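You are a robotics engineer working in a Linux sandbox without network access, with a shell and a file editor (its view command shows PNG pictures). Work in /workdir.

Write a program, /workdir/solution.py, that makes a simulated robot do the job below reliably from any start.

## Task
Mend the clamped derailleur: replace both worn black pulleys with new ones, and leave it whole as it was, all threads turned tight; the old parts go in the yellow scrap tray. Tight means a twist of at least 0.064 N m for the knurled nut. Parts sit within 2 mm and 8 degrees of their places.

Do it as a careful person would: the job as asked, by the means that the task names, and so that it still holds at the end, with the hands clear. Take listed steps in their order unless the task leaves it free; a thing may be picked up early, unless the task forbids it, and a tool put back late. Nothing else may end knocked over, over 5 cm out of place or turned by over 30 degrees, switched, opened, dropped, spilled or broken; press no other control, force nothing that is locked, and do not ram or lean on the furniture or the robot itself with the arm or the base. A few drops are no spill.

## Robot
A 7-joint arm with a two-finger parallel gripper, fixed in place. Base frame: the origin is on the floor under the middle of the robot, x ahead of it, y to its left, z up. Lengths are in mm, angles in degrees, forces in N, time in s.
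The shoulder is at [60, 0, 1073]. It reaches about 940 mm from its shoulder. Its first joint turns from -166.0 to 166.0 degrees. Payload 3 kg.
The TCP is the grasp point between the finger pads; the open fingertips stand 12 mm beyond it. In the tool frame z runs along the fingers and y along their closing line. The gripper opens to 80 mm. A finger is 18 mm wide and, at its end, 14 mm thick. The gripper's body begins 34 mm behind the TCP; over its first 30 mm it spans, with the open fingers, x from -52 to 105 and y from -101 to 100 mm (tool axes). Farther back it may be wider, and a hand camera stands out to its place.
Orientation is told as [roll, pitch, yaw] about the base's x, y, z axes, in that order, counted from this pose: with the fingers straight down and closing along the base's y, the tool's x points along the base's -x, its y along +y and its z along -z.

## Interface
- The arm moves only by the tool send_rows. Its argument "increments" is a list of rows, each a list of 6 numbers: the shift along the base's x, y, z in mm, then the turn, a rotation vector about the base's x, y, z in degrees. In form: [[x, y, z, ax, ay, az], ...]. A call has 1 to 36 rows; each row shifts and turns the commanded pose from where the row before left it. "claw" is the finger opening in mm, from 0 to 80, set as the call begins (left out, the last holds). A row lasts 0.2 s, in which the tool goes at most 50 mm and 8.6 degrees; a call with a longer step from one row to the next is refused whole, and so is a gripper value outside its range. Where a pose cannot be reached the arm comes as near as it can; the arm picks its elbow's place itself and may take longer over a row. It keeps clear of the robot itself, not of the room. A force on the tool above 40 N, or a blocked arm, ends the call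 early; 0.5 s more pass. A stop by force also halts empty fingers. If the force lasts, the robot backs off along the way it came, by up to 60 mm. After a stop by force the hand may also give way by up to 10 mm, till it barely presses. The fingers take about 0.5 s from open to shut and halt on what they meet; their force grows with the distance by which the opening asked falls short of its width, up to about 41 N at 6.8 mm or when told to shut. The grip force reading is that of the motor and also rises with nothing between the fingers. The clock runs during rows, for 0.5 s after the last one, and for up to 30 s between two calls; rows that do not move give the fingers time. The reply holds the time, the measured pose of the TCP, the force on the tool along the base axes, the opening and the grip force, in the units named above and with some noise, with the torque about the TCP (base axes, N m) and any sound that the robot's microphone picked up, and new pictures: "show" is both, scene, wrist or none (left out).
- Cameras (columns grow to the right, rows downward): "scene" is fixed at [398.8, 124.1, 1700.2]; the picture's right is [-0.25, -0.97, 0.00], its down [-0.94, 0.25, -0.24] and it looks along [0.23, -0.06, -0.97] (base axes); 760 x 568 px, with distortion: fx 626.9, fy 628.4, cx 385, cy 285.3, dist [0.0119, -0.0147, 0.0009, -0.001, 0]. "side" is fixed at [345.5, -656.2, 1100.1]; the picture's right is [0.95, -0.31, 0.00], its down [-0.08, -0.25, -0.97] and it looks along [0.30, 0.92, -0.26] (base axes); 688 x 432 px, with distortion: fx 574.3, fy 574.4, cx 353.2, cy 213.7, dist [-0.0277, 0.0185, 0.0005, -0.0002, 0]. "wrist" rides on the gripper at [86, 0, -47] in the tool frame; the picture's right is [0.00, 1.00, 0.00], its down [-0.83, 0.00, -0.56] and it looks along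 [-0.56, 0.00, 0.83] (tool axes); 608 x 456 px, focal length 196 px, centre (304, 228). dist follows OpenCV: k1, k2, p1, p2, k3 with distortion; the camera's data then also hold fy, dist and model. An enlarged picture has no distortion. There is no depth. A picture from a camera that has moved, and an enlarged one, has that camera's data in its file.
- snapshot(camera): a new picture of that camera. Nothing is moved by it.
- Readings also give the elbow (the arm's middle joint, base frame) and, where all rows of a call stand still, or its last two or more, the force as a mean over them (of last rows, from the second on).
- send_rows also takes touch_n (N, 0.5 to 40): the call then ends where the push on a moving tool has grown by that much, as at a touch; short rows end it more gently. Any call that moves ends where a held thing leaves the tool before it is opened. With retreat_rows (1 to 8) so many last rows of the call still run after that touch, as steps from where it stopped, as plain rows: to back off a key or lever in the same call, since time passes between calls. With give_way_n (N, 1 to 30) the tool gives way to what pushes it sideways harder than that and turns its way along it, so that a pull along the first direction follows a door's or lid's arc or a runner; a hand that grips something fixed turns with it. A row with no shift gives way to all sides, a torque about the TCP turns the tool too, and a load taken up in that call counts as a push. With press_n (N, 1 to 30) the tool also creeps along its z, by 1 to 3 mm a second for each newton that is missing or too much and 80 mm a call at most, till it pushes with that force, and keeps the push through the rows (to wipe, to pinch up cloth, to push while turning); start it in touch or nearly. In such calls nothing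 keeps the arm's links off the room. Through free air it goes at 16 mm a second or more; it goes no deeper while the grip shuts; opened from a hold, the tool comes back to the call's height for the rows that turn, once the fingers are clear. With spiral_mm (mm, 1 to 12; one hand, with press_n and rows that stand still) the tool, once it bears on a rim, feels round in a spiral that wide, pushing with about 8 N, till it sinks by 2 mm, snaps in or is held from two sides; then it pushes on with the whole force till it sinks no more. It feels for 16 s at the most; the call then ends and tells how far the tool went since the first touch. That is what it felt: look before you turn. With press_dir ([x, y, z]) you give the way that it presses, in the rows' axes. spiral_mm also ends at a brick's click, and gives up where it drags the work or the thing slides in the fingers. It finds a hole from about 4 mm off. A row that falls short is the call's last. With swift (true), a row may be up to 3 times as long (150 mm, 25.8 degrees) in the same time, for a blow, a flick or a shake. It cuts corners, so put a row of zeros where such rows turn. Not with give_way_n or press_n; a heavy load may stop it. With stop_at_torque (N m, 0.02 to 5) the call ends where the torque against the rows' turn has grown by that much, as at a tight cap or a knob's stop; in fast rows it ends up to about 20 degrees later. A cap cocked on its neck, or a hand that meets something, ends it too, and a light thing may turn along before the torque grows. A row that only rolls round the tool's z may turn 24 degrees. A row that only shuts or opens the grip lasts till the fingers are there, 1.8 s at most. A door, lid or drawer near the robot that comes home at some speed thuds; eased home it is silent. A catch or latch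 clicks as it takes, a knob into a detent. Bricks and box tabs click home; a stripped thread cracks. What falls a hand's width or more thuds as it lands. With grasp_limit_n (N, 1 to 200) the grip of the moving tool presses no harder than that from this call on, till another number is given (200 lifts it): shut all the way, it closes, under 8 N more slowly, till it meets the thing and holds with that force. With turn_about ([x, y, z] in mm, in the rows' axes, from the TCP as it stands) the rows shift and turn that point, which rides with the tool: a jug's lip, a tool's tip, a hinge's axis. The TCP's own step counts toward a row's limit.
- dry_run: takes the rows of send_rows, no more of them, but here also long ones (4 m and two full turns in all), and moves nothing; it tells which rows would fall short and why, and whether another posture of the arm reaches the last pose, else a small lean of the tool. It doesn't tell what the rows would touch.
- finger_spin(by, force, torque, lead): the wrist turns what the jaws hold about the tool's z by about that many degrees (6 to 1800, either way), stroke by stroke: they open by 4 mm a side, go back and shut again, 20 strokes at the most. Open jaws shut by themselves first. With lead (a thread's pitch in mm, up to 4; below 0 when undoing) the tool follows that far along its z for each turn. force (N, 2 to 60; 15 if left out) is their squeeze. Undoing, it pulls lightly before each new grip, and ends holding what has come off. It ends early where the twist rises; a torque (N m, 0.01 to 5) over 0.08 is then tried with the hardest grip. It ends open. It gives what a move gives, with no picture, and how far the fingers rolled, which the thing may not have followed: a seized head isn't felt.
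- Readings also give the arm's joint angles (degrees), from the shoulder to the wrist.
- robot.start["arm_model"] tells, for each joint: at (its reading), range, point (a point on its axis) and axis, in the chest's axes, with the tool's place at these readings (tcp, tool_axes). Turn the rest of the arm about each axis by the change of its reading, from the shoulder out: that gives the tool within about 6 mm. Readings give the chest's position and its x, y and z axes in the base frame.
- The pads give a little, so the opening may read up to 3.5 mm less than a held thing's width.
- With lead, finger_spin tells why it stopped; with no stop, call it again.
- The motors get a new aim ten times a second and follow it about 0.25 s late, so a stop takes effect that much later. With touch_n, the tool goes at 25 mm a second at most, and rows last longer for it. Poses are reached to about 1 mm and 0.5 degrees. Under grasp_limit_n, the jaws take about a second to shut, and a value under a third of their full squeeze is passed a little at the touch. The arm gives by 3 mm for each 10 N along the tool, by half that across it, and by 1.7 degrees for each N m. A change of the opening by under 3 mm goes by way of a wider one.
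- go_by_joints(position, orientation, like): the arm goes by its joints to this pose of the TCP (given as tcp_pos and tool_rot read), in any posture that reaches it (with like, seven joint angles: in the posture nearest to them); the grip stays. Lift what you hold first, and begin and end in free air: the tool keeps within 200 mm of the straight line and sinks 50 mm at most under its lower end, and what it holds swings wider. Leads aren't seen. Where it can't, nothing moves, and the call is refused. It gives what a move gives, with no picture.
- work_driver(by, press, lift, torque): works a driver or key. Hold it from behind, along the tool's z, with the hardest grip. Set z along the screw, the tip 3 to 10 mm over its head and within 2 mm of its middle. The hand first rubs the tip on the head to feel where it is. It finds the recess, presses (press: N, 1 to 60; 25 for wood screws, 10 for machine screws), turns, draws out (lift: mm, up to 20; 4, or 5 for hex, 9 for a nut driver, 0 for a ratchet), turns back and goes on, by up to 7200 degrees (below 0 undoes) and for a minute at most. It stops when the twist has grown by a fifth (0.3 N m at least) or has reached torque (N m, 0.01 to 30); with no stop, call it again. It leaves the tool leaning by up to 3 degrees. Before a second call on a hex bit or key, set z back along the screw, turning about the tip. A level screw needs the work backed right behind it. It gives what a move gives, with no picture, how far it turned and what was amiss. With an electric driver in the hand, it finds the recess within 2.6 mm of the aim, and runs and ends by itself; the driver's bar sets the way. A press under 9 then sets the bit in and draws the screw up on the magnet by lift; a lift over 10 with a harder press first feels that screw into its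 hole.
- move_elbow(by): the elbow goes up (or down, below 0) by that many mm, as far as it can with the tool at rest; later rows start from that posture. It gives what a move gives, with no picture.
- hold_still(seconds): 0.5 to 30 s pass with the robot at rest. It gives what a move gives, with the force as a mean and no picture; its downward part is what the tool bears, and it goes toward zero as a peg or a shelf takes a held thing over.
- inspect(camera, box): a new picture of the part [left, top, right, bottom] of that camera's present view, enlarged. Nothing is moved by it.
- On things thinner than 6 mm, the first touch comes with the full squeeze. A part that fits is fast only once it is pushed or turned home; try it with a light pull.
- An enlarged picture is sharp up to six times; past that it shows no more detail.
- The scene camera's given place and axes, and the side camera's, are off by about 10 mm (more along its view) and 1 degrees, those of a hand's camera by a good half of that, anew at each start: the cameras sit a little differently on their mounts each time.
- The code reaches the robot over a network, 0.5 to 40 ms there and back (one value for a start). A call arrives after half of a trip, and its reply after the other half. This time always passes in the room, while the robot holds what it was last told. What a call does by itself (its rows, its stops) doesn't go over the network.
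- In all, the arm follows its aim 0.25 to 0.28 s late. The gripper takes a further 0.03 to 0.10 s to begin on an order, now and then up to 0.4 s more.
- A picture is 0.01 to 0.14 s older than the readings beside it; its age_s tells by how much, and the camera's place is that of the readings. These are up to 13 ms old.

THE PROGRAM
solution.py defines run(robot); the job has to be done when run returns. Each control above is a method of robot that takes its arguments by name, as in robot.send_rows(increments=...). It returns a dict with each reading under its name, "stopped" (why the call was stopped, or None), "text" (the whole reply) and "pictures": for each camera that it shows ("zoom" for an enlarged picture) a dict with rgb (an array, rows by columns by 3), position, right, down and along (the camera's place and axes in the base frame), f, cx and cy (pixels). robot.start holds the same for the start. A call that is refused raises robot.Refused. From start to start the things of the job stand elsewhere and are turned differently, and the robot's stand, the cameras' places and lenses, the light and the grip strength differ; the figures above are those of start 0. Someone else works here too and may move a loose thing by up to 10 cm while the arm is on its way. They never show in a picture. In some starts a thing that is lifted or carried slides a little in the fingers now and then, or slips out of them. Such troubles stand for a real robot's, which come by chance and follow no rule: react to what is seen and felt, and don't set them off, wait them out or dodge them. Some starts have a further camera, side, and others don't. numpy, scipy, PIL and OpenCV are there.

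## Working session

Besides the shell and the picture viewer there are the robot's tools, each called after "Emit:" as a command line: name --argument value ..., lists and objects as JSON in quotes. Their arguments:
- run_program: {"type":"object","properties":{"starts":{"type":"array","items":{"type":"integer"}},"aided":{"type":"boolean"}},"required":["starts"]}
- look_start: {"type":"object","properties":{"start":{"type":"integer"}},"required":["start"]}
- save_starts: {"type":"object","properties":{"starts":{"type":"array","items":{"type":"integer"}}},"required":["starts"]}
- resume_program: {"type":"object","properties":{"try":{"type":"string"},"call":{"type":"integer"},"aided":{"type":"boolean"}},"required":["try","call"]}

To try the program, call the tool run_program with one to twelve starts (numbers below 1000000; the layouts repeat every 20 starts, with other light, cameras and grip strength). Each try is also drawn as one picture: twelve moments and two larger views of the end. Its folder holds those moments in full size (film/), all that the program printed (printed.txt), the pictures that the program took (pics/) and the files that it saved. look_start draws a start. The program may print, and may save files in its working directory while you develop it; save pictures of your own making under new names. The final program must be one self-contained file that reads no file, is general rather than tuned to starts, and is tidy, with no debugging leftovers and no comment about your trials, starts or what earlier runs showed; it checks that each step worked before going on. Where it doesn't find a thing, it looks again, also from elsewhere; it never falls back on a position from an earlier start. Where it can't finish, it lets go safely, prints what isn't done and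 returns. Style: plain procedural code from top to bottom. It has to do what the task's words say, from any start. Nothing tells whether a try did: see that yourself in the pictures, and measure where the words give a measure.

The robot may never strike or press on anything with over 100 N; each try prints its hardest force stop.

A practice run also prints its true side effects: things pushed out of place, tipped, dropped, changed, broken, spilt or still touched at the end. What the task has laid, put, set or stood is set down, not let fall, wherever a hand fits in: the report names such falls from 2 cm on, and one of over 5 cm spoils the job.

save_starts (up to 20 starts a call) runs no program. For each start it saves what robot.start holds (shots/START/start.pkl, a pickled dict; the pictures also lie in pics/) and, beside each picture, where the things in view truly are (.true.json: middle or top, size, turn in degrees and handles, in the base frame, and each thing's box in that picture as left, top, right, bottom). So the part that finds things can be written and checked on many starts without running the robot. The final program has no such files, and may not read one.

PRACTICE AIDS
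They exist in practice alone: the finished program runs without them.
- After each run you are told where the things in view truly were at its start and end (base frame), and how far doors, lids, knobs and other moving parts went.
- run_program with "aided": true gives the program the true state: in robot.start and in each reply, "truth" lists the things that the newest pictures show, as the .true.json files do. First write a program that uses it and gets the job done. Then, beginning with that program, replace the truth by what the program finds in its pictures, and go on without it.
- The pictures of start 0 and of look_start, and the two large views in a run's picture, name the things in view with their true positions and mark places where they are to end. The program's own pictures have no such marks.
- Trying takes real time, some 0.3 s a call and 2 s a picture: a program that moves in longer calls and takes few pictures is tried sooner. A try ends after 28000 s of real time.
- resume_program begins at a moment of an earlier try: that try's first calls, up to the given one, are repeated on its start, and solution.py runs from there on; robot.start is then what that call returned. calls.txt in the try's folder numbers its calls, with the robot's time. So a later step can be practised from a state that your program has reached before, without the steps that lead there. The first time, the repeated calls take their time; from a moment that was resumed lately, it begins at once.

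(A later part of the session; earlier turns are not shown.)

Emit:
run_program --starts '[118,129,130,131,132,133,134,135,136,137,138,139]'

```text
start 118: the program ran to its end; ended at 838 s after 586 calls; force stops 0; side effects: none; picture: runs/056_start118/film.png
truly, at the start (base frame, mm): cage plate middle [718.0, 295.0, 795.0], turned -90.0 degrees; new red pulley middle [679.0, 192.0, 762.0], turned -90.0 degrees; new red pulley middle [680.0, 116.0, 762.0], turned -90.0 degrees; knurled nut middle [718.0, 331.0, 798.0], turned -90.0 degrees; knurled nut middle [718.0, 259.0, 798.0], turned -90.0 degrees; worn black pulley middle [718.0, 331.0, 787.0], turned -90.0 degrees; worn black pulley middle [718.0, 259.0, 787.0], turned -90.0 degrees; yellow scrap tray top [610.0, 310.0, 747.0], turned 54.0 degrees
truly, at the end (base frame, mm): cage plate middle [718.0, 295.0, 795.0], turned -90.0 degrees; new red pulley middle [718.0, 331.0, 787.0], turned -50.0 degrees; new red pulley middle [718.0, 260.0, 787.0], turned -82.0 degrees; knurled nut middle [718.0, 331.0, 798.0], turned 11.0 degrees; knurled nut middle [718.0, 259.0, 798.0], turned -26.0 degrees; worn black pulley middle [585.0, 324.0, 750.0], turned -78.0 degrees; worn black pulley middle [630.0, 296.0, 752.0], turned -170.0 degrees; yellow scrap tray top [610.0, 311.0, 747.0], turned 56.0 degrees; yellow scrap tray middle [609.0, 311.0, 756.0], turned 56.0 degrees; peg board middle [729.0, 154.0, 751.0], turned -90.0 degrees; shiny fourteen-tooth sprocket middle [658.0, 10.0, 777.0], turned -90.0 degrees; shiny eighteen-tooth sprocket middle [706.0, 10.0, 785.0], turned -90.0 degrees; shiny twenty-five-tooth sprocket middle [755.0, 10.0, 799.0], turned -90.0 degrees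; slotted block middle [753.0, 10.0, 751.0], turned -90.0 degrees; shiny twenty-two-tooth sprocket middle [802.0, 10.0, 793.0], turned -90.0 degrees; shiny thirty-two-tooth sprocket middle [851.0, 10.0, 813.0], turned -90.0 degrees
Done: new pulleys fitted, both nuts tight, worn pulleys in the tray.

start 129: the program ran to its end; ended at 841 s after 563 calls; force stops 0; side effects: none; picture: runs/056_start129/film.png
truly, at the start (base frame, mm): cage plate middle [370.0, 646.0, 795.0], turned -45.0 degrees; new red pulley middle [345.0, 467.0, 762.0], turned -48.0 degrees; new red pulley middle [395.0, 410.0, 762.0], turned -48.0 degrees; knurled nut middle [344.0, 671.0, 798.0], turned -45.0 degrees; knurled nut middle [395.0, 620.0, 798.0], turned -45.0 degrees; worn black pulley middle [344.0, 671.0, 787.0], turned -45.0 degrees; worn black pulley middle [395.0, 620.0, 787.0], turned -45.0 degrees; yellow scrap tray top [272.0, 699.0, 747.0], turned 152.0 degrees; sprocket spacer middle [614.0, 315.0, 767.0], turned -45.0 degrees; lockring middle [674.0, 250.0, 747.0], turned -45.0 degrees; shiny fourteen-tooth sprocket middle [529.0, 402.0, 777.0], turned -45.0 degrees; axle end cap middle [730.0, 193.0, 750.0], turned -45.0 degrees; sprocket spacer middle [660.0, 360.0, 767.0], turned -45.0 degrees; shiny eighteen-tooth sprocket middle [563.0, 436.0, 785.0], turned -45.0 degrees; shiny twenty-five-tooth sprocket middle [597.0, 470.0, 799.0], turned -45.0 degrees
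truly, at the end (base frame, mm): cage plate middle [370.0, 646.0, 795.0], turned -45.0 degrees; new red pulley middle [344.0, 671.0, 787.0], turned -54.0 degrees; new red pulley middle [395.0, 620.0, 787.0], turned -53.0 degrees; knurled nut middle [344.0, 671.0, 798.0], turned 104.0 degrees; knurled nut middle [395.0, 620.0, 798.0], turned 60.0 degrees; worn black pulley middle [250.0, 671.0, 751.0], turned -162.0 degrees; worn black pulley middle [292.0, 710.0, 752.0], turned -43.0 degrees; yellow scrap tray top [272.0, 695.0, 747.0], turned 153.0 degrees; yellow scrap tray middle [272.0, 695.0, 756.0], turned 153.0 degrees; peg board middle [407.0, 472.0, 751.0], turned -48.0 degrees; leaflet middle [613.0, 837.0, 873.0], turned -43.0 degrees; shiny twenty-five-tooth sprocket middle [597.0, 470.0, 799.0], turned -45.0 degrees; shiny eighteen-tooth sprocket middle [563.0, 436.0, 785.0], turned -45.0 degrees; shiny fourteen-tooth sprocket middle [529.0, 402.0, 777.0], turned -45.0 degrees; shiny twenty-two-tooth sprocket middle [631.0, 504.0, 793.0], turned -45.0 degrees; shiny thirty-two-tooth sprocket middle [666.0, 538.0, 813.0], turned -45.0 degrees
Done: new pulleys fitted, both nuts tight, worn pulleys in the tray.

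start 130: the program ran to its end; ended at 845 s after 578 calls; force stops 0; side effects: none; picture: runs/056_start130/film.png
truly, at the start (base frame, mm): cage plate middle [618.0, 245.0, 795.0], turned -90.0 degrees; new red pulley middle [549.0, 133.0, 762.0], turned -88.0 degrees; new red pulley middle [551.0, 57.0, 762.0], turned -88.0 degrees; knurled nut middle [618.0, 281.0, 798.0], turned -90.0 degrees; knurled nut middle [618.0, 209.0, 798.0], turned -90.0 degrees; worn black pulley middle [618.0, 281.0, 787.0], turned -90.0 degrees; worn black pulley middle [618.0, 209.0, 787.0], turned -90.0 degrees; yellow scrap tray top [658.0, 400.0, 744.0], turned -90.0 degrees
truly, at the end (base frame, mm): cage plate middle [618.0, 246.0, 795.0], turned -90.0 degrees; new red pulley middle [618.0, 281.0, 787.0], turned -50.0 degrees; new red pulley middle [618.0, 209.0, 787.0], turned -99.0 degrees; knurled nut middle [618.0, 281.0, 798.0], turned 8.0 degrees; knurled nut middle [618.0, 209.0, 798.0], turned 7.0 degrees; worn black pulley middle [682.0, 392.0, 748.0], turned -90.0 degrees; worn black pulley middle [643.0, 391.0, 749.0], turned -97.0 degrees; yellow scrap tray top [661.0, 400.0, 744.0], turned -90.0 degrees; yellow scrap tray middle [661.0, 400.0, 753.0], turned -90.0 degrees; peg board middle [598.0, 97.0, 751.0], turned -89.0 degrees; leaflet middle [908.0, 205.0, 873.0], turned -96.0 degrees; shiny twenty-five-tooth sprocket middle [655.0, -40.0, 799.0], turned -90.0 degrees; shiny eighteen-tooth sprocket middle [606.0, -40.0, 785.0], turned -90.0 degrees; shiny twenty-two-tooth sprocket middle [702.0, -40.0, 793.0], turned -90.0 degrees; shiny fourteen-tooth sprocket middle [558.0, -40.0, 777.0], turned -90.0 degrees; shiny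 thirty-two-tooth sprocket middle [751.0, -40.0, 813.0], turned -90.0 degrees
Done: new pulleys fitted, both nuts tight, worn pulleys in the tray.

start 131: the program ran to its end; ended at 839 s after 568 calls; force stops 0; side effects: none; picture: runs/056_start131/film.png
truly, at the start (base frame, mm): cage plate middle [668.0, 245.0, 795.0], turned -90.0 degrees; new red pulley middle [622.0, 133.0, 762.0], turned -90.0 degrees; new red pulley middle [622.0, 57.0, 762.0], turned -90.0 degrees; knurled nut middle [668.0, 281.0, 798.0], turned -90.0 degrees; knurled nut middle [668.0, 209.0, 798.0], turned -90.0 degrees; worn black pulley middle [668.0, 281.0, 787.0], turned -90.0 degrees; worn black pulley middle [668.0, 209.0, 787.0], turned -90.0 degrees; yellow scrap tray top [708.0, 400.0, 744.0], turned -90.0 degrees; sprocket spacer middle [607.0, -162.0, 767.0], turned -90.0 degrees; shiny fourteen-tooth sprocket middle [608.0, -40.0, 777.0], turned -90.0 degrees; shiny eighteen-tooth sprocket middle [656.0, -40.0, 785.0], turned -90.0 degrees; lockring middle [603.0, -250.0, 747.0], turned -90.0 degrees; sprocket spacer middle [671.0, -162.0, 767.0], turned -90.0 degrees; shiny twenty-five-tooth sprocket middle [705.0, -40.0, 799.0], turned -90.0 degrees; axle end cap middle [603.0, -330.0, 750.0], turned -90.0 degrees; peg board middle [703.0, -162.0, 754.0], turned -90.0 degrees
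truly, at the end (base frame, mm): cage plate middle [668.0, 245.0, 795.0], turned -90.0 degrees; new red pulley middle [668.0, 281.0, 787.0], turned 81.0 degrees; new red pulley middle [668.0, 209.0, 787.0], turned -115.0 degrees; knurled nut middle [668.0, 281.0, 798.0], turned 5.0 degrees; knurled nut middle [668.0, 209.0, 798.0], turned 13.0 degrees; worn black pulley middle [738.0, 392.0, 748.0], turned -121.0 degrees; worn black pulley middle [695.0, 388.0, 749.0], turned -91.0 degrees; yellow scrap tray top [715.0, 398.0, 744.0], turned -91.0 degrees; yellow scrap tray middle [715.0, 398.0, 753.0], turned -91.0 degrees; peg board middle [672.0, 94.0, 751.0], turned -90.0 degrees; leaflet middle [948.0, 157.0, 873.0], turned -91.0 degrees; shiny twenty-five-tooth sprocket middle [705.0, -40.0, 799.0], turned -90.0 degrees; shiny eighteen-tooth sprocket middle [656.0, -40.0, 785.0], turned -90.0 degrees; shiny twenty-two-tooth sprocket middle [752.0, -40.0, 793.0], turned -90.0 degrees; shiny fourteen-tooth sprocket middle [608.0, -40.0, 777.0], turned -90.0 degrees; shiny thirty-two-tooth sprocket middle [801.0, -40.0, 813.0], turned -90.0 degrees
Done: new pulleys fitted, both nuts tight, worn pulleys in the tray.

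start 132: the program ran to its end; ended at 857 s after 588 calls; force stops 0; side effects: none; picture: runs/056_start132/film.png
truly, at the start (base frame, mm): cage plate middle [618.0, 395.0, 795.0], turned -90.0 degrees; new red pulley middle [579.0, 283.0, 762.0], turned -84.0 degrees; new red pulley middle [588.0, 208.0, 762.0], turned -84.0 degrees; knurled nut middle [618.0, 431.0, 798.0], turned -90.0 degrees; knurled nut middle [618.0, 359.0, 798.0], turned -90.0 degrees; worn black pulley middle [618.0, 431.0, 787.0], turned -90.0 degrees; worn black pulley middle [618.0, 359.0, 787.0], turned -90.0 degrees; yellow scrap tray top [571.0, 498.0, 747.0], turned 98.0 degrees; shiny fourteen-tooth sprocket middle [558.0, 110.0, 777.0], turned -90.0 degrees; shiny eighteen-tooth sprocket middle [606.0, 110.0, 785.0], turned -90.0 degrees; shiny twenty-five-tooth sprocket middle [655.0, 110.0, 799.0], turned -90.0 degrees; sprocket spacer middle [557.0, -12.0, 767.0], turned -90.0 degrees; peg board middle [633.0, 251.0, 751.0], turned -84.0 degrees; shiny twenty-two-tooth sprocket middle [702.0, 110.0, 793.0], turned -90.0 degrees; slotted block middle [653.0, 110.0, 751.0], turned -90.0 degrees; sprocket spacer middle [621.0, -12.0, 767.0], turned -90.0 degrees
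truly, at the end (base frame, mm): cage plate middle [618.0, 395.0, 795.0], turned -90.0 degrees; new red pulley middle [618.0, 431.0, 787.0], turned -49.0 degrees; new red pulley middle [618.0, 359.0, 787.0], turned 98.0 degrees; knurled nut middle [618.0, 431.0, 798.0], turned -22.0 degrees; knurled nut middle [618.0, 359.0, 798.0], turned -8.0 degrees; worn black pulley middle [542.0, 491.0, 751.0], turned 148.0 degrees; worn black pulley middle [589.0, 518.0, 750.0], turned -104.0 degrees; yellow scrap tray top [572.0, 499.0, 747.0], turned 100.0 degrees; yellow scrap tray middle [572.0, 500.0, 756.0], turned 100.0 degrees; peg board middle [633.0, 251.0, 751.0], turned -84.0 degrees; leaflet middle [916.0, 380.0, 873.0], turned -94.0 degrees; shiny twenty-five-tooth sprocket middle [655.0, 110.0, 799.0], turned -90.0 degrees; shiny eighteen-tooth sprocket middle [606.0, 110.0, 785.0], turned -90.0 degrees; shiny fourteen-tooth sprocket middle [558.0, 110.0, 777.0], turned -90.0 degrees; shiny twenty-two-tooth sprocket middle [702.0, 110.0, 793.0], turned -90.0 degrees
Done: new pulleys fitted, both nuts tight, worn pulleys in the tray.

start 133: the program ran to its end; ended at 854 s after 579 calls; force stops 0; side effects: none; picture: runs/056_start133/film.png
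truly, at the start (base frame, mm): cage plate middle [618.0, 295.0, 795.0], turned -90.0 degrees; new red pulley middle [620.0, 190.0, 762.0], turned -89.0 degrees; new red pulley middle [621.0, 114.0, 762.0], turned -89.0 degrees; knurled nut middle [618.0, 331.0, 798.0], turned -90.0 degrees; knurled nut middle [618.0, 259.0, 798.0], turned -90.0 degrees; worn black pulley middle [618.0, 331.0, 787.0], turned -90.0 degrees; worn black pulley middle [618.0, 259.0, 787.0], turned -90.0 degrees; yellow scrap tray top [658.0, 450.0, 744.0], turned -90.0 degrees; shiny fourteen-tooth sprocket middle [558.0, 10.0, 777.0], turned -90.0 degrees; shiny eighteen-tooth sprocket middle [606.0, 10.0, 785.0], turned -90.0 degrees; shiny twenty-five-tooth sprocket middle [655.0, 10.0, 799.0], turned -90.0 degrees; sprocket spacer middle [557.0, -112.0, 767.0], turned -90.0 degrees; shiny twenty-two-tooth sprocket middle [702.0, 10.0, 793.0], turned -90.0 degrees; slotted block middle [653.0, 10.0, 751.0], turned -90.0 degrees; sprocket spacer middle [621.0, -112.0, 767.0], turned -90.0 degrees; shiny thirty-two-tooth sprocket middle [751.0, 10.0, 813.0], turned -90.0 degrees
truly, at the end (base frame, mm): cage plate middle [618.0, 295.0, 795.0], turned -90.0 degrees; new red pulley middle [618.0, 331.0, 787.0], turned -49.0 degrees; new red pulley middle [618.0, 259.0, 787.0], turned 81.0 degrees; knurled nut middle [618.0, 331.0, 798.0], turned 3.0 degrees; knurled nut middle [618.0, 259.0, 798.0], turned 83.0 degrees; worn black pulley middle [676.0, 442.0, 748.0], turned -90.0 degrees; worn black pulley middle [638.0, 443.0, 749.0], turned -90.0 degrees; yellow scrap tray top [658.0, 450.0, 744.0], turned -90.0 degrees; yellow scrap tray middle [658.0, 450.0, 753.0], turned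 -90.0 degrees; peg board middle [671.0, 153.0, 751.0], turned -89.0 degrees; leaflet middle [907.0, 294.0, 873.0], turned -93.0 degrees; shiny twenty-five-tooth sprocket middle [655.0, 10.0, 799.0], turned -90.0 degrees; shiny eighteen-tooth sprocket middle [606.0, 10.0, 785.0], turned -90.0 degrees; shiny twenty-two-tooth sprocket middle [702.0, 10.0, 793.0], turned -90.0 degrees; shiny fourteen-tooth sprocket middle [558.0, 10.0, 777.0], turned -90.0 degrees; shiny thirty-two-tooth sprocket middle [751.0, 10.0, 813.0], turned -90.0 degrees
Done: new pulleys fitted, both nuts tight, worn pulleys in the tray.

start 134: the program ran to its end; ended at 847 s after 573 calls; force stops 0; side effects: none; picture: runs/056_start134/film.png
truly, at the start (base frame, mm): cage plate middle [618.0, 195.0, 795.0], turned -90.0 degrees; new red pulley middle [547.0, 96.0, 762.0], turned -100.0 degrees; new red pulley middle [534.0, 22.0, 762.0], turned -100.0 degrees; knurled nut middle [618.0, 231.0, 798.0], turned -90.0 degrees; knurled nut middle [618.0, 159.0, 798.0], turned -90.0 degrees; worn black pulley middle [618.0, 231.0, 787.0], turned -90.0 degrees; worn black pulley middle [618.0, 159.0, 787.0], turned -90.0 degrees; yellow scrap tray top [658.0, 350.0, 744.0], turned -90.0 degrees; shiny fourteen-tooth sprocket middle [558.0, -90.0, 777.0], turned -90.0 degrees; shiny eighteen-tooth sprocket middle [606.0, -90.0, 785.0], turned -90.0 degrees; shiny twenty-five-tooth sprocket middle [655.0, -90.0, 799.0], turned -90.0 degrees; peg board middle [590.0, 50.0, 751.0], turned -100.0 degrees; sprocket spacer middle [557.0, -212.0, 767.0], turned -90.0 degrees; shiny twenty-two-tooth sprocket middle [702.0, -90.0, 793.0], turned -90.0 degrees; slotted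 block middle [653.0, -90.0, 751.0], turned -90.0 degrees; shiny thirty-two-tooth sprocket middle [751.0, -90.0, 813.0], turned -90.0 degrees
truly, at the end (base frame, mm): cage plate middle [618.0, 195.0, 795.0], turned -90.0 degrees; new red pulley middle [618.0, 231.0, 787.0], turned -65.0 degrees; new red pulley middle [618.0, 159.0, 787.0], turned -148.0 degrees; knurled nut middle [618.0, 231.0, 798.0], turned 21.0 degrees; knurled nut middle [618.0, 159.0, 798.0], turned 143.0 degrees; worn black pulley middle [681.0, 341.0, 748.0], turned -90.0 degrees; worn black pulley middle [643.0, 342.0, 749.0], turned -90.0 degrees; yellow scrap tray top [661.0, 351.0, 744.0], turned -90.0 degrees; yellow scrap tray middle [661.0, 351.0, 753.0], turned -90.0 degrees; peg board middle [590.0, 50.0, 751.0], turned -100.0 degrees; leaflet middle [888.0, 125.0, 873.0], turned -91.0 degrees; shiny twenty-five-tooth sprocket middle [655.0, -90.0, 799.0], turned -90.0 degrees; shiny eighteen-tooth sprocket middle [606.0, -90.0, 785.0], turned -90.0 degrees; shiny twenty-two-tooth sprocket middle [702.0, -90.0, 793.0], turned -90.0 degrees; shiny fourteen-tooth sprocket middle [558.0, -90.0, 777.0], turned -90.0 degrees; shiny thirty-two-tooth sprocket middle [751.0, -90.0, 813.0], turned -90.0 degrees
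The knurled nut slipped out of the fingers; looking for it.
Done: new pulleys fitted, both nuts tight, worn pulleys in the tray.

start 135: the program ran to its end; ended at 861 s after 595 calls; force stops 0; side effects: none; picture: runs/056_start135/film.png
truly, at the start (base frame, mm): cage plate middle [540.0, -334.0, 795.0], turned -135.0 degrees; new red pulley middle [349.0, -290.0, 762.0], turned -100.0 degrees; new red pulley middle [336.0, -365.0, 762.0], turned -100.0 degrees; knurled nut middle [565.0, -309.0, 798.0], turned -135.0 degrees; knurled nut middle [514.0, -360.0, 798.0], turned -135.0 degrees; worn black pulley middle [565.0, -309.0, 787.0], turned -135.0 degrees; worn black pulley middle [514.0, -360.0, 787.0], turned -135.0 degrees; yellow scrap tray top [677.0, -253.0, 744.0], turned -135.0 degrees; peg board middle [391.0, -336.0, 751.0], turned -100.0 degrees; shiny fourteen-tooth sprocket middle [295.0, -493.0, 777.0], turned -135.0 degrees; shiny eighteen-tooth sprocket middle [330.0, -528.0, 785.0], turned -135.0 degrees; shiny twenty-five-tooth sprocket middle [364.0, -562.0, 799.0], turned -135.0 degrees; shiny twenty-two-tooth sprocket middle [398.0, -596.0, 793.0], turned -135.0 degrees; yellow scrap tray middle [677.0, -253.0, 753.0], turned -135.0 degrees; slotted block middle [363.0, -561.0, 751.0], turned -135.0 degrees; shiny thirty-two-tooth sprocket middle [432.0, -630.0, 813.0], turned -135.0 degrees
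truly, at the end (base frame, mm): cage plate middle [540.0, -334.0, 795.0], turned -135.0 degrees; new red pulley middle [514.0, -360.0, 787.0], turned -12.0 degrees; new red pulley middle [565.0, -309.0, 787.0], turned -95.0 degrees; knurled nut middle [565.0, -309.0, 798.0], turned 7.0 degrees; knurled nut middle [514.0, -360.0, 798.0], turned 13.0 degrees; worn black pulley middle [687.0, -275.0, 748.0], turned -135.0 degrees; worn black pulley middle [660.0, -250.0, 749.0], turned -142.0 degrees; yellow scrap tray top [680.0, -256.0, 744.0], turned -135.0 degrees; yellow scrap tray middle [680.0, -256.0, 753.0], turned -135.0 degrees; peg board middle [392.0, -336.0, 751.0], turned -100.0 degrees; leaflet middle [705.0, -559.0, 873.0], turned -130.0 degrees; shiny twenty-five-tooth sprocket middle [364.0, -562.0, 799.0], turned -135.0 degrees; shiny eighteen-tooth sprocket middle [330.0, -528.0, 785.0], turned -135.0 degrees; shiny twenty-two-tooth sprocket middle [398.0, -596.0, 793.0], turned -135.0 degrees; shiny fourteen-tooth sprocket middle [295.0, -493.0, 777.0], turned -135.0 degrees; shiny thirty-two-tooth sprocket middle [432.0, -630.0, 813.0], turned -135.0 degrees
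Done: new pulleys fitted, both nuts tight, worn pulleys in the tray.

start 136: the program ran to its end; ended at 853 s after 572 calls; force stops 0; side effects: none; picture: runs/056_start136/film.png
truly, at the start (base frame, mm): cage plate middle [370.0, 646.0, 795.0], turned -45.0 degrees; new red pulley middle [422.0, 558.0, 762.0], turned -49.0 degrees; new red pulley middle [472.0, 500.0, 762.0], turned -49.0 degrees; knurled nut middle [344.0, 671.0, 798.0], turned -45.0 degrees; knurled nut middle [395.0, 620.0, 798.0], turned -45.0 degrees; worn black pulley middle [344.0, 671.0, 787.0], turned -45.0 degrees; worn black pulley middle [395.0, 620.0, 787.0], turned -45.0 degrees; yellow scrap tray top [272.0, 734.0, 747.0], turned 30.0 degrees; shiny fourteen-tooth sprocket middle [529.0, 402.0, 777.0], turned -45.0 degrees; shiny eighteen-tooth sprocket middle [563.0, 436.0, 785.0], turned -45.0 degrees; shiny twenty-five-tooth sprocket middle [597.0, 470.0, 799.0], turned -45.0 degrees; peg board middle [485.0, 562.0, 751.0], turned -49.0 degrees; slotted block middle [596.0, 469.0, 751.0], turned -45.0 degrees; shiny twenty-two-tooth sprocket middle [631.0, 504.0, 793.0], turned -45.0 degrees; sprocket spacer middle [614.0, 315.0, 767.0], turned -45.0 degrees; shiny thirty-two-tooth sprocket middle [666.0, 538.0, 813.0], turned -45.0 degrees
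truly, at the end (base frame, mm): cage plate middle [370.0, 646.0, 795.0], turned -45.0 degrees; new red pulley middle [344.0, 671.0, 787.0], turned -20.0 degrees; new red pulley middle [396.0, 620.0, 787.0], turned -37.0 degrees; knurled nut middle [344.0, 671.0, 798.0], turned 130.0 degrees; knurled nut middle [395.0, 620.0, 798.0], turned 61.0 degrees; worn black pulley middle [274.0, 706.0, 754.0], turned -177.0 degrees; worn black pulley middle [260.0, 728.0, 753.0], turned 25.0 degrees; yellow scrap tray top [271.0, 727.0, 747.0], turned 32.0 degrees; yellow scrap tray middle [271.0, 727.0, 756.0], turned 32.0 degrees; peg board middle [485.0, 562.0, 751.0], turned -49.0 degrees; leaflet middle [623.0, 818.0, 873.0], turned -49.0 degrees; shiny twenty-five-tooth sprocket middle [597.0, 470.0, 799.0], turned -45.0 degrees; shiny eighteen-tooth sprocket middle [563.0, 436.0, 785.0], turned -45.0 degrees; shiny fourteen-tooth sprocket middle [529.0, 402.0, 777.0], turned -45.0 degrees; shiny twenty-two-tooth sprocket middle [631.0, 504.0, 793.0], turned -45.0 degrees; slotted block middle [596.0, 469.0, 751.0], turned -45.0 degrees
Done: new pulleys fitted, both nuts tight, worn pulleys in the tray.

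start 137: the program ran to its end; ended at 839 s after 565 calls; force stops 0; side effects: none; picture: runs/056_start137/film.png
truly, at the start (base frame, mm): cage plate middle [668.0, 245.0, 795.0], turned -90.0 degrees; new red pulley middle [623.0, 148.0, 762.0], turned -95.0 degrees; new red pulley middle [616.0, 72.0, 762.0], turned -95.0 degrees; knurled nut middle [668.0, 281.0, 798.0], turned -90.0 degrees; knurled nut middle [668.0, 209.0, 798.0], turned -90.0 degrees; worn black pulley middle [668.0, 281.0, 787.0], turned -90.0 degrees; worn black pulley middle [668.0, 209.0, 787.0], turned -90.0 degrees; yellow scrap tray top [708.0, 400.0, 744.0], turned -90.0 degrees; shiny fourteen-tooth sprocket middle [608.0, -40.0, 777.0], turned -90.0 degrees; shiny eighteen-tooth sprocket middle [656.0, -40.0, 785.0], turned -90.0 degrees; peg board middle [669.0, 106.0, 751.0], turned -95.0 degrees; shiny twenty-five-tooth sprocket middle [705.0, -40.0, 799.0], turned -90.0 degrees; slotted block middle [703.0, -40.0, 751.0], turned -90.0 degrees; shiny twenty-two-tooth sprocket middle [752.0, -40.0, 793.0], turned -90.0 degrees; sprocket spacer middle [607.0, -162.0, 767.0], turned -90.0 degrees; shiny thirty-two-tooth sprocket middle [801.0, -40.0, 813.0], turned -90.0 degrees
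truly, at the end (base frame, mm): cage plate middle [668.0, 245.0, 795.0], turned -90.0 degrees; new red pulley middle [668.0, 281.0, 787.0], turned -65.0 degrees; new red pulley middle [668.0, 209.0, 787.0], turned -98.0 degrees; knurled nut middle [668.0, 281.0, 798.0], turned 83.0 degrees; knurled nut middle [668.0, 209.0, 798.0], turned 6.0 degrees; worn black pulley middle [682.0, 392.0, 748.0], turned -122.0 degrees; worn black pulley middle [723.0, 388.0, 749.0], turned -84.0 degrees; yellow scrap tray top [703.0, 398.0, 744.0], turned -92.0 degrees; yellow scrap tray middle [703.0, 398.0, 753.0], turned -92.0 degrees; peg board middle [669.0, 105.0, 751.0], turned -95.0 degrees; leaflet middle [954.0, 184.0, 873.0], turned -86.0 degrees; shiny twenty-five-tooth sprocket middle [705.0, -40.0, 799.0], turned -90.0 degrees; shiny twenty-two-tooth sprocket middle [752.0, -40.0, 793.0], turned -90.0 degrees; shiny eighteen-tooth sprocket middle [656.0, -40.0, 785.0], turned -90.0 degrees; shiny thirty-two-tooth sprocket middle [801.0, -40.0, 813.0], turned -90.0 degrees; shiny fourteen-tooth sprocket middle [608.0, -40.0, 777.0], turned -90.0 degrees
Done: new pulleys fitted, both nuts tight, worn pulleys in the tray.

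start 138: the program ran to its end; ended at 859 s after 585 calls; force stops 0; side effects: none; picture: runs/056_start138/film.png
truly, at the start (base frame, mm): cage plate middle [718.0, 295.0, 795.0], turned -90.0 degrees; new red pulley middle [679.0, 192.0, 762.0], turned -90.0 degrees; new red pulley middle [680.0, 116.0, 762.0], turned -90.0 degrees; knurled nut middle [718.0, 331.0, 798.0], turned -90.0 degrees; knurled nut middle [718.0, 259.0, 798.0], turned -90.0 degrees; worn black pulley middle [718.0, 331.0, 787.0], turned -90.0 degrees; worn black pulley middle [718.0, 259.0, 787.0], turned -90.0 degrees; yellow scrap tray top [610.0, 310.0, 747.0], turned 54.0 degrees; yellow scrap tray middle [609.0, 310.0, 756.0], turned 54.0 degrees; shiny fourteen-tooth sprocket middle [658.0, 10.0, 777.0], turned -90.0 degrees; peg board middle [729.0, 154.0, 751.0], turned -90.0 degrees; shiny eighteen-tooth sprocket middle [706.0, 10.0, 785.0], turned -90.0 degrees
truly, at the end (base frame, mm): cage plate middle [718.0, 295.0, 795.0], turned -90.0 degrees; new red pulley middle [718.0, 332.0, 787.0], turned -49.0 degrees; new red pulley middle [718.0, 259.0, 787.0], turned -114.0 degrees; knurled nut middle [718.0, 331.0, 798.0], turned 7.0 degrees; knurled nut middle [718.0, 259.0, 798.0], turned -57.0 degrees; worn black pulley middle [587.0, 329.0, 750.0], turned -81.0 degrees; worn black pulley middle [628.0, 297.0, 752.0], turned -171.0 degrees; yellow scrap tray top [609.0, 311.0, 747.0], turned 54.0 degrees; yellow scrap tray middle [609.0, 311.0, 756.0], turned 54.0 degrees; peg board middle [729.0, 154.0, 751.0], turned -90.0 degrees; shiny fourteen-tooth sprocket middle [658.0, 10.0, 777.0], turned -90.0 degrees; shiny eighteen-tooth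 sprocket middle [706.0, 10.0, 785.0], turned -90.0 degrees; shiny twenty-five-tooth sprocket middle [755.0, 10.0, 799.0], turned -90.0 degrees; slotted block middle [753.0, 10.0, 751.0], turned -90.0 degrees; shiny twenty-two-tooth sprocket middle [802.0, 10.0, 793.0], turned -90.0 degrees; shiny thirty-two-tooth sprocket middle [851.0, 10.0, 813.0], turned -90.0 degrees
Done: new pulleys fitted, both nuts tight, worn pulleys in the tray.

start 139: the program ran to its end; ended at 827 s after 553 calls; force stops 0; side effects: none; picture: runs/056_start139/film.png
truly, at the start (base frame, mm): cage plate middle [299.0, 646.0, 795.0], turned -45.0 degrees; new red pulley middle [334.0, 528.0, 762.0], turned -45.0 degrees; new red pulley middle [388.0, 474.0, 762.0], turned -45.0 degrees; knurled nut middle [274.0, 671.0, 798.0], turned -45.0 degrees; knurled nut middle [325.0, 620.0, 798.0], turned -45.0 degrees; worn black pulley middle [274.0, 671.0, 787.0], turned -45.0 degrees; worn black pulley middle [325.0, 620.0, 787.0], turned -45.0 degrees; yellow scrap tray top [223.0, 755.0, 747.0], turned -91.0 degrees
truly, at the end (base frame, mm): cage plate middle [299.0, 646.0, 795.0], turned -45.0 degrees; new red pulley middle [274.0, 671.0, 787.0], turned -20.0 degrees; new red pulley middle [325.0, 620.0, 787.0], turned -86.0 degrees; knurled nut middle [274.0, 671.0, 798.0], turned 44.0 degrees; knurled nut middle [325.0, 620.0, 798.0], turned 54.0 degrees; worn black pulley middle [251.0, 754.0, 752.0], turned 144.0 degrees; worn black pulley middle [200.0, 743.0, 751.0], turned 114.0 degrees; yellow scrap tray top [222.0, 753.0, 747.0], turned -88.0 degrees; yellow scrap tray middle [222.0, 753.0, 756.0], turned -88.0 degrees; peg board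 middle [396.0, 537.0, 751.0], turned -45.0 degrees; leaflet middle [511.0, 859.0, 873.0], turned -41.0 degrees; shiny twenty-five-tooth sprocket middle [527.0, 470.0, 799.0], turned -45.0 degrees; shiny eighteen-tooth sprocket middle [492.0, 436.0, 785.0], turned -45.0 degrees; shiny fourteen-tooth sprocket middle [458.0, 402.0, 777.0], turned -45.0 degrees; shiny twenty-two-tooth sprocket middle [560.0, 504.0, 793.0], turned -45.0 degrees; slotted block middle [525.0, 469.0, 751.0], turned -45.0 degrees
Done: new pulleys fitted, both nuts tight, worn pulleys in the tray.
```

```bash
cd /workdir && cmp solution.py runs/056_start139/solution.py && echo identical && cp solution.py bak/final_last.py; grep -n -i -E "open\(|pickle|truth|imwrite|debug|trial|TODO|harness" solution.py; cat runs/056_start*/printed.txt | sort | uniq -c; python3 - <<'E'
import cv2,glob,numpy as np
ims=[]
for r in sorted(glob.glob('/workdir/runs/056_start*')):
    f=sorted(glob.glob(r+'/pics/*_zoom.png'))
    im=cv2.imread(r+'/film.png')[600:,693:1226]
    im=cv2.resize(im,(400,300),interpolation=cv2.INTER_AREA); cv2.putText(im,r[-3:],(4,18),0,0.6,(0,0,255),2); ims.append(im)
cv2.imwrite('/tmp/m.png',np.vstack([np.hstack(ims[i:i+4]) for i in range(0,12,4)]))
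E
```

```text
identical
     12 Done: new pulleys fitted, both nuts tight, worn pulleys in the tray.
      1 The knurled nut slipped out of the fingers; looking for it.
```

View /tmp/m.png

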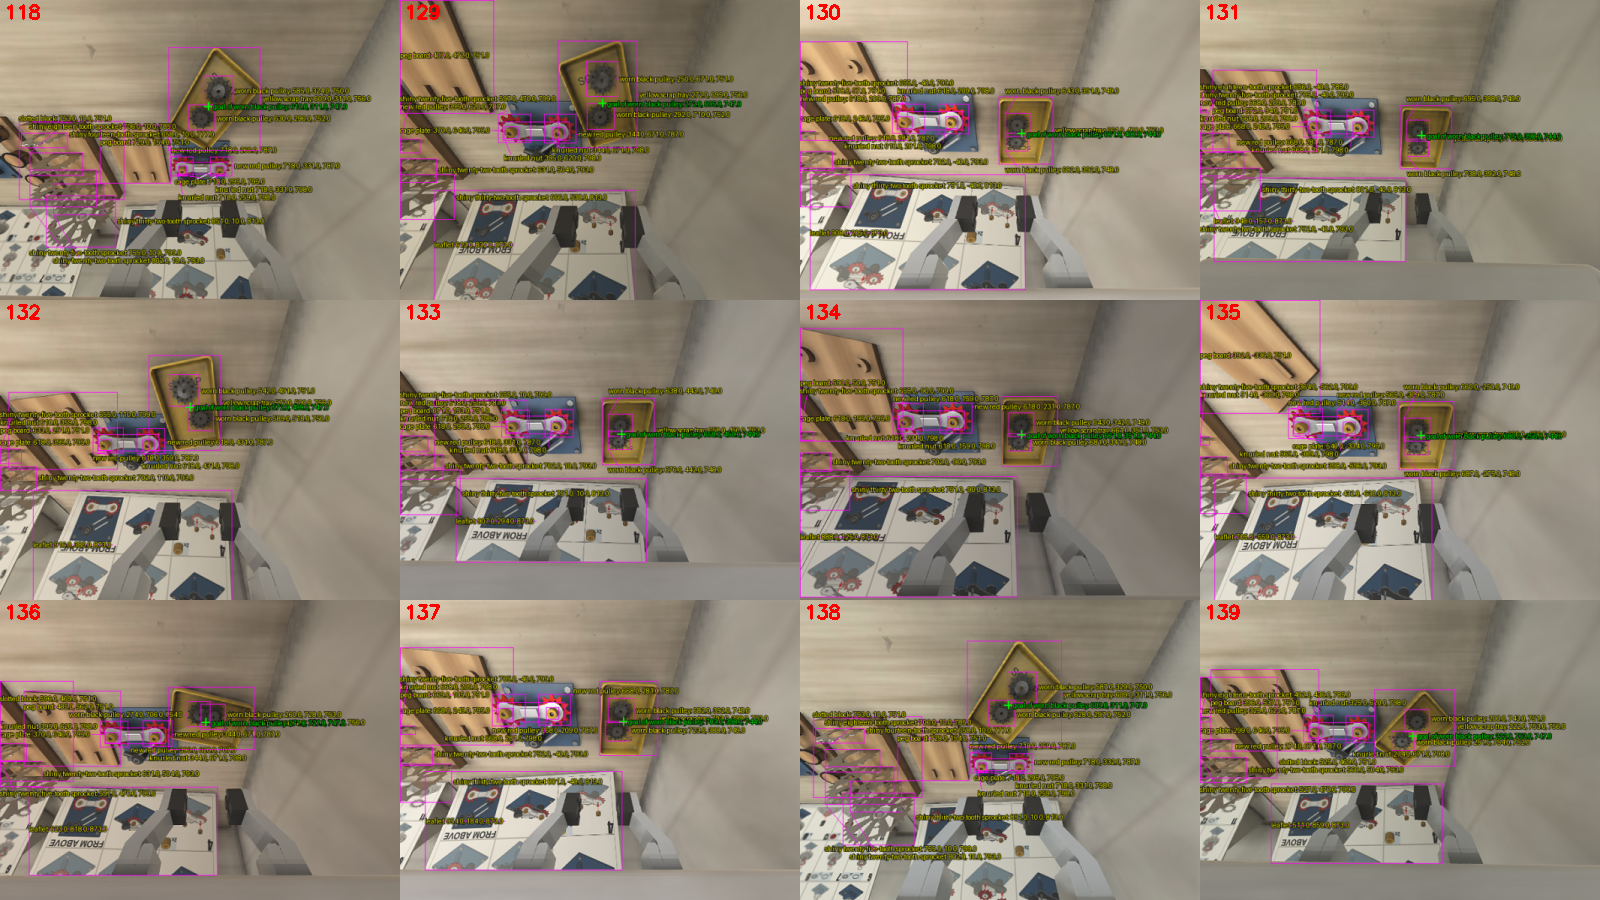

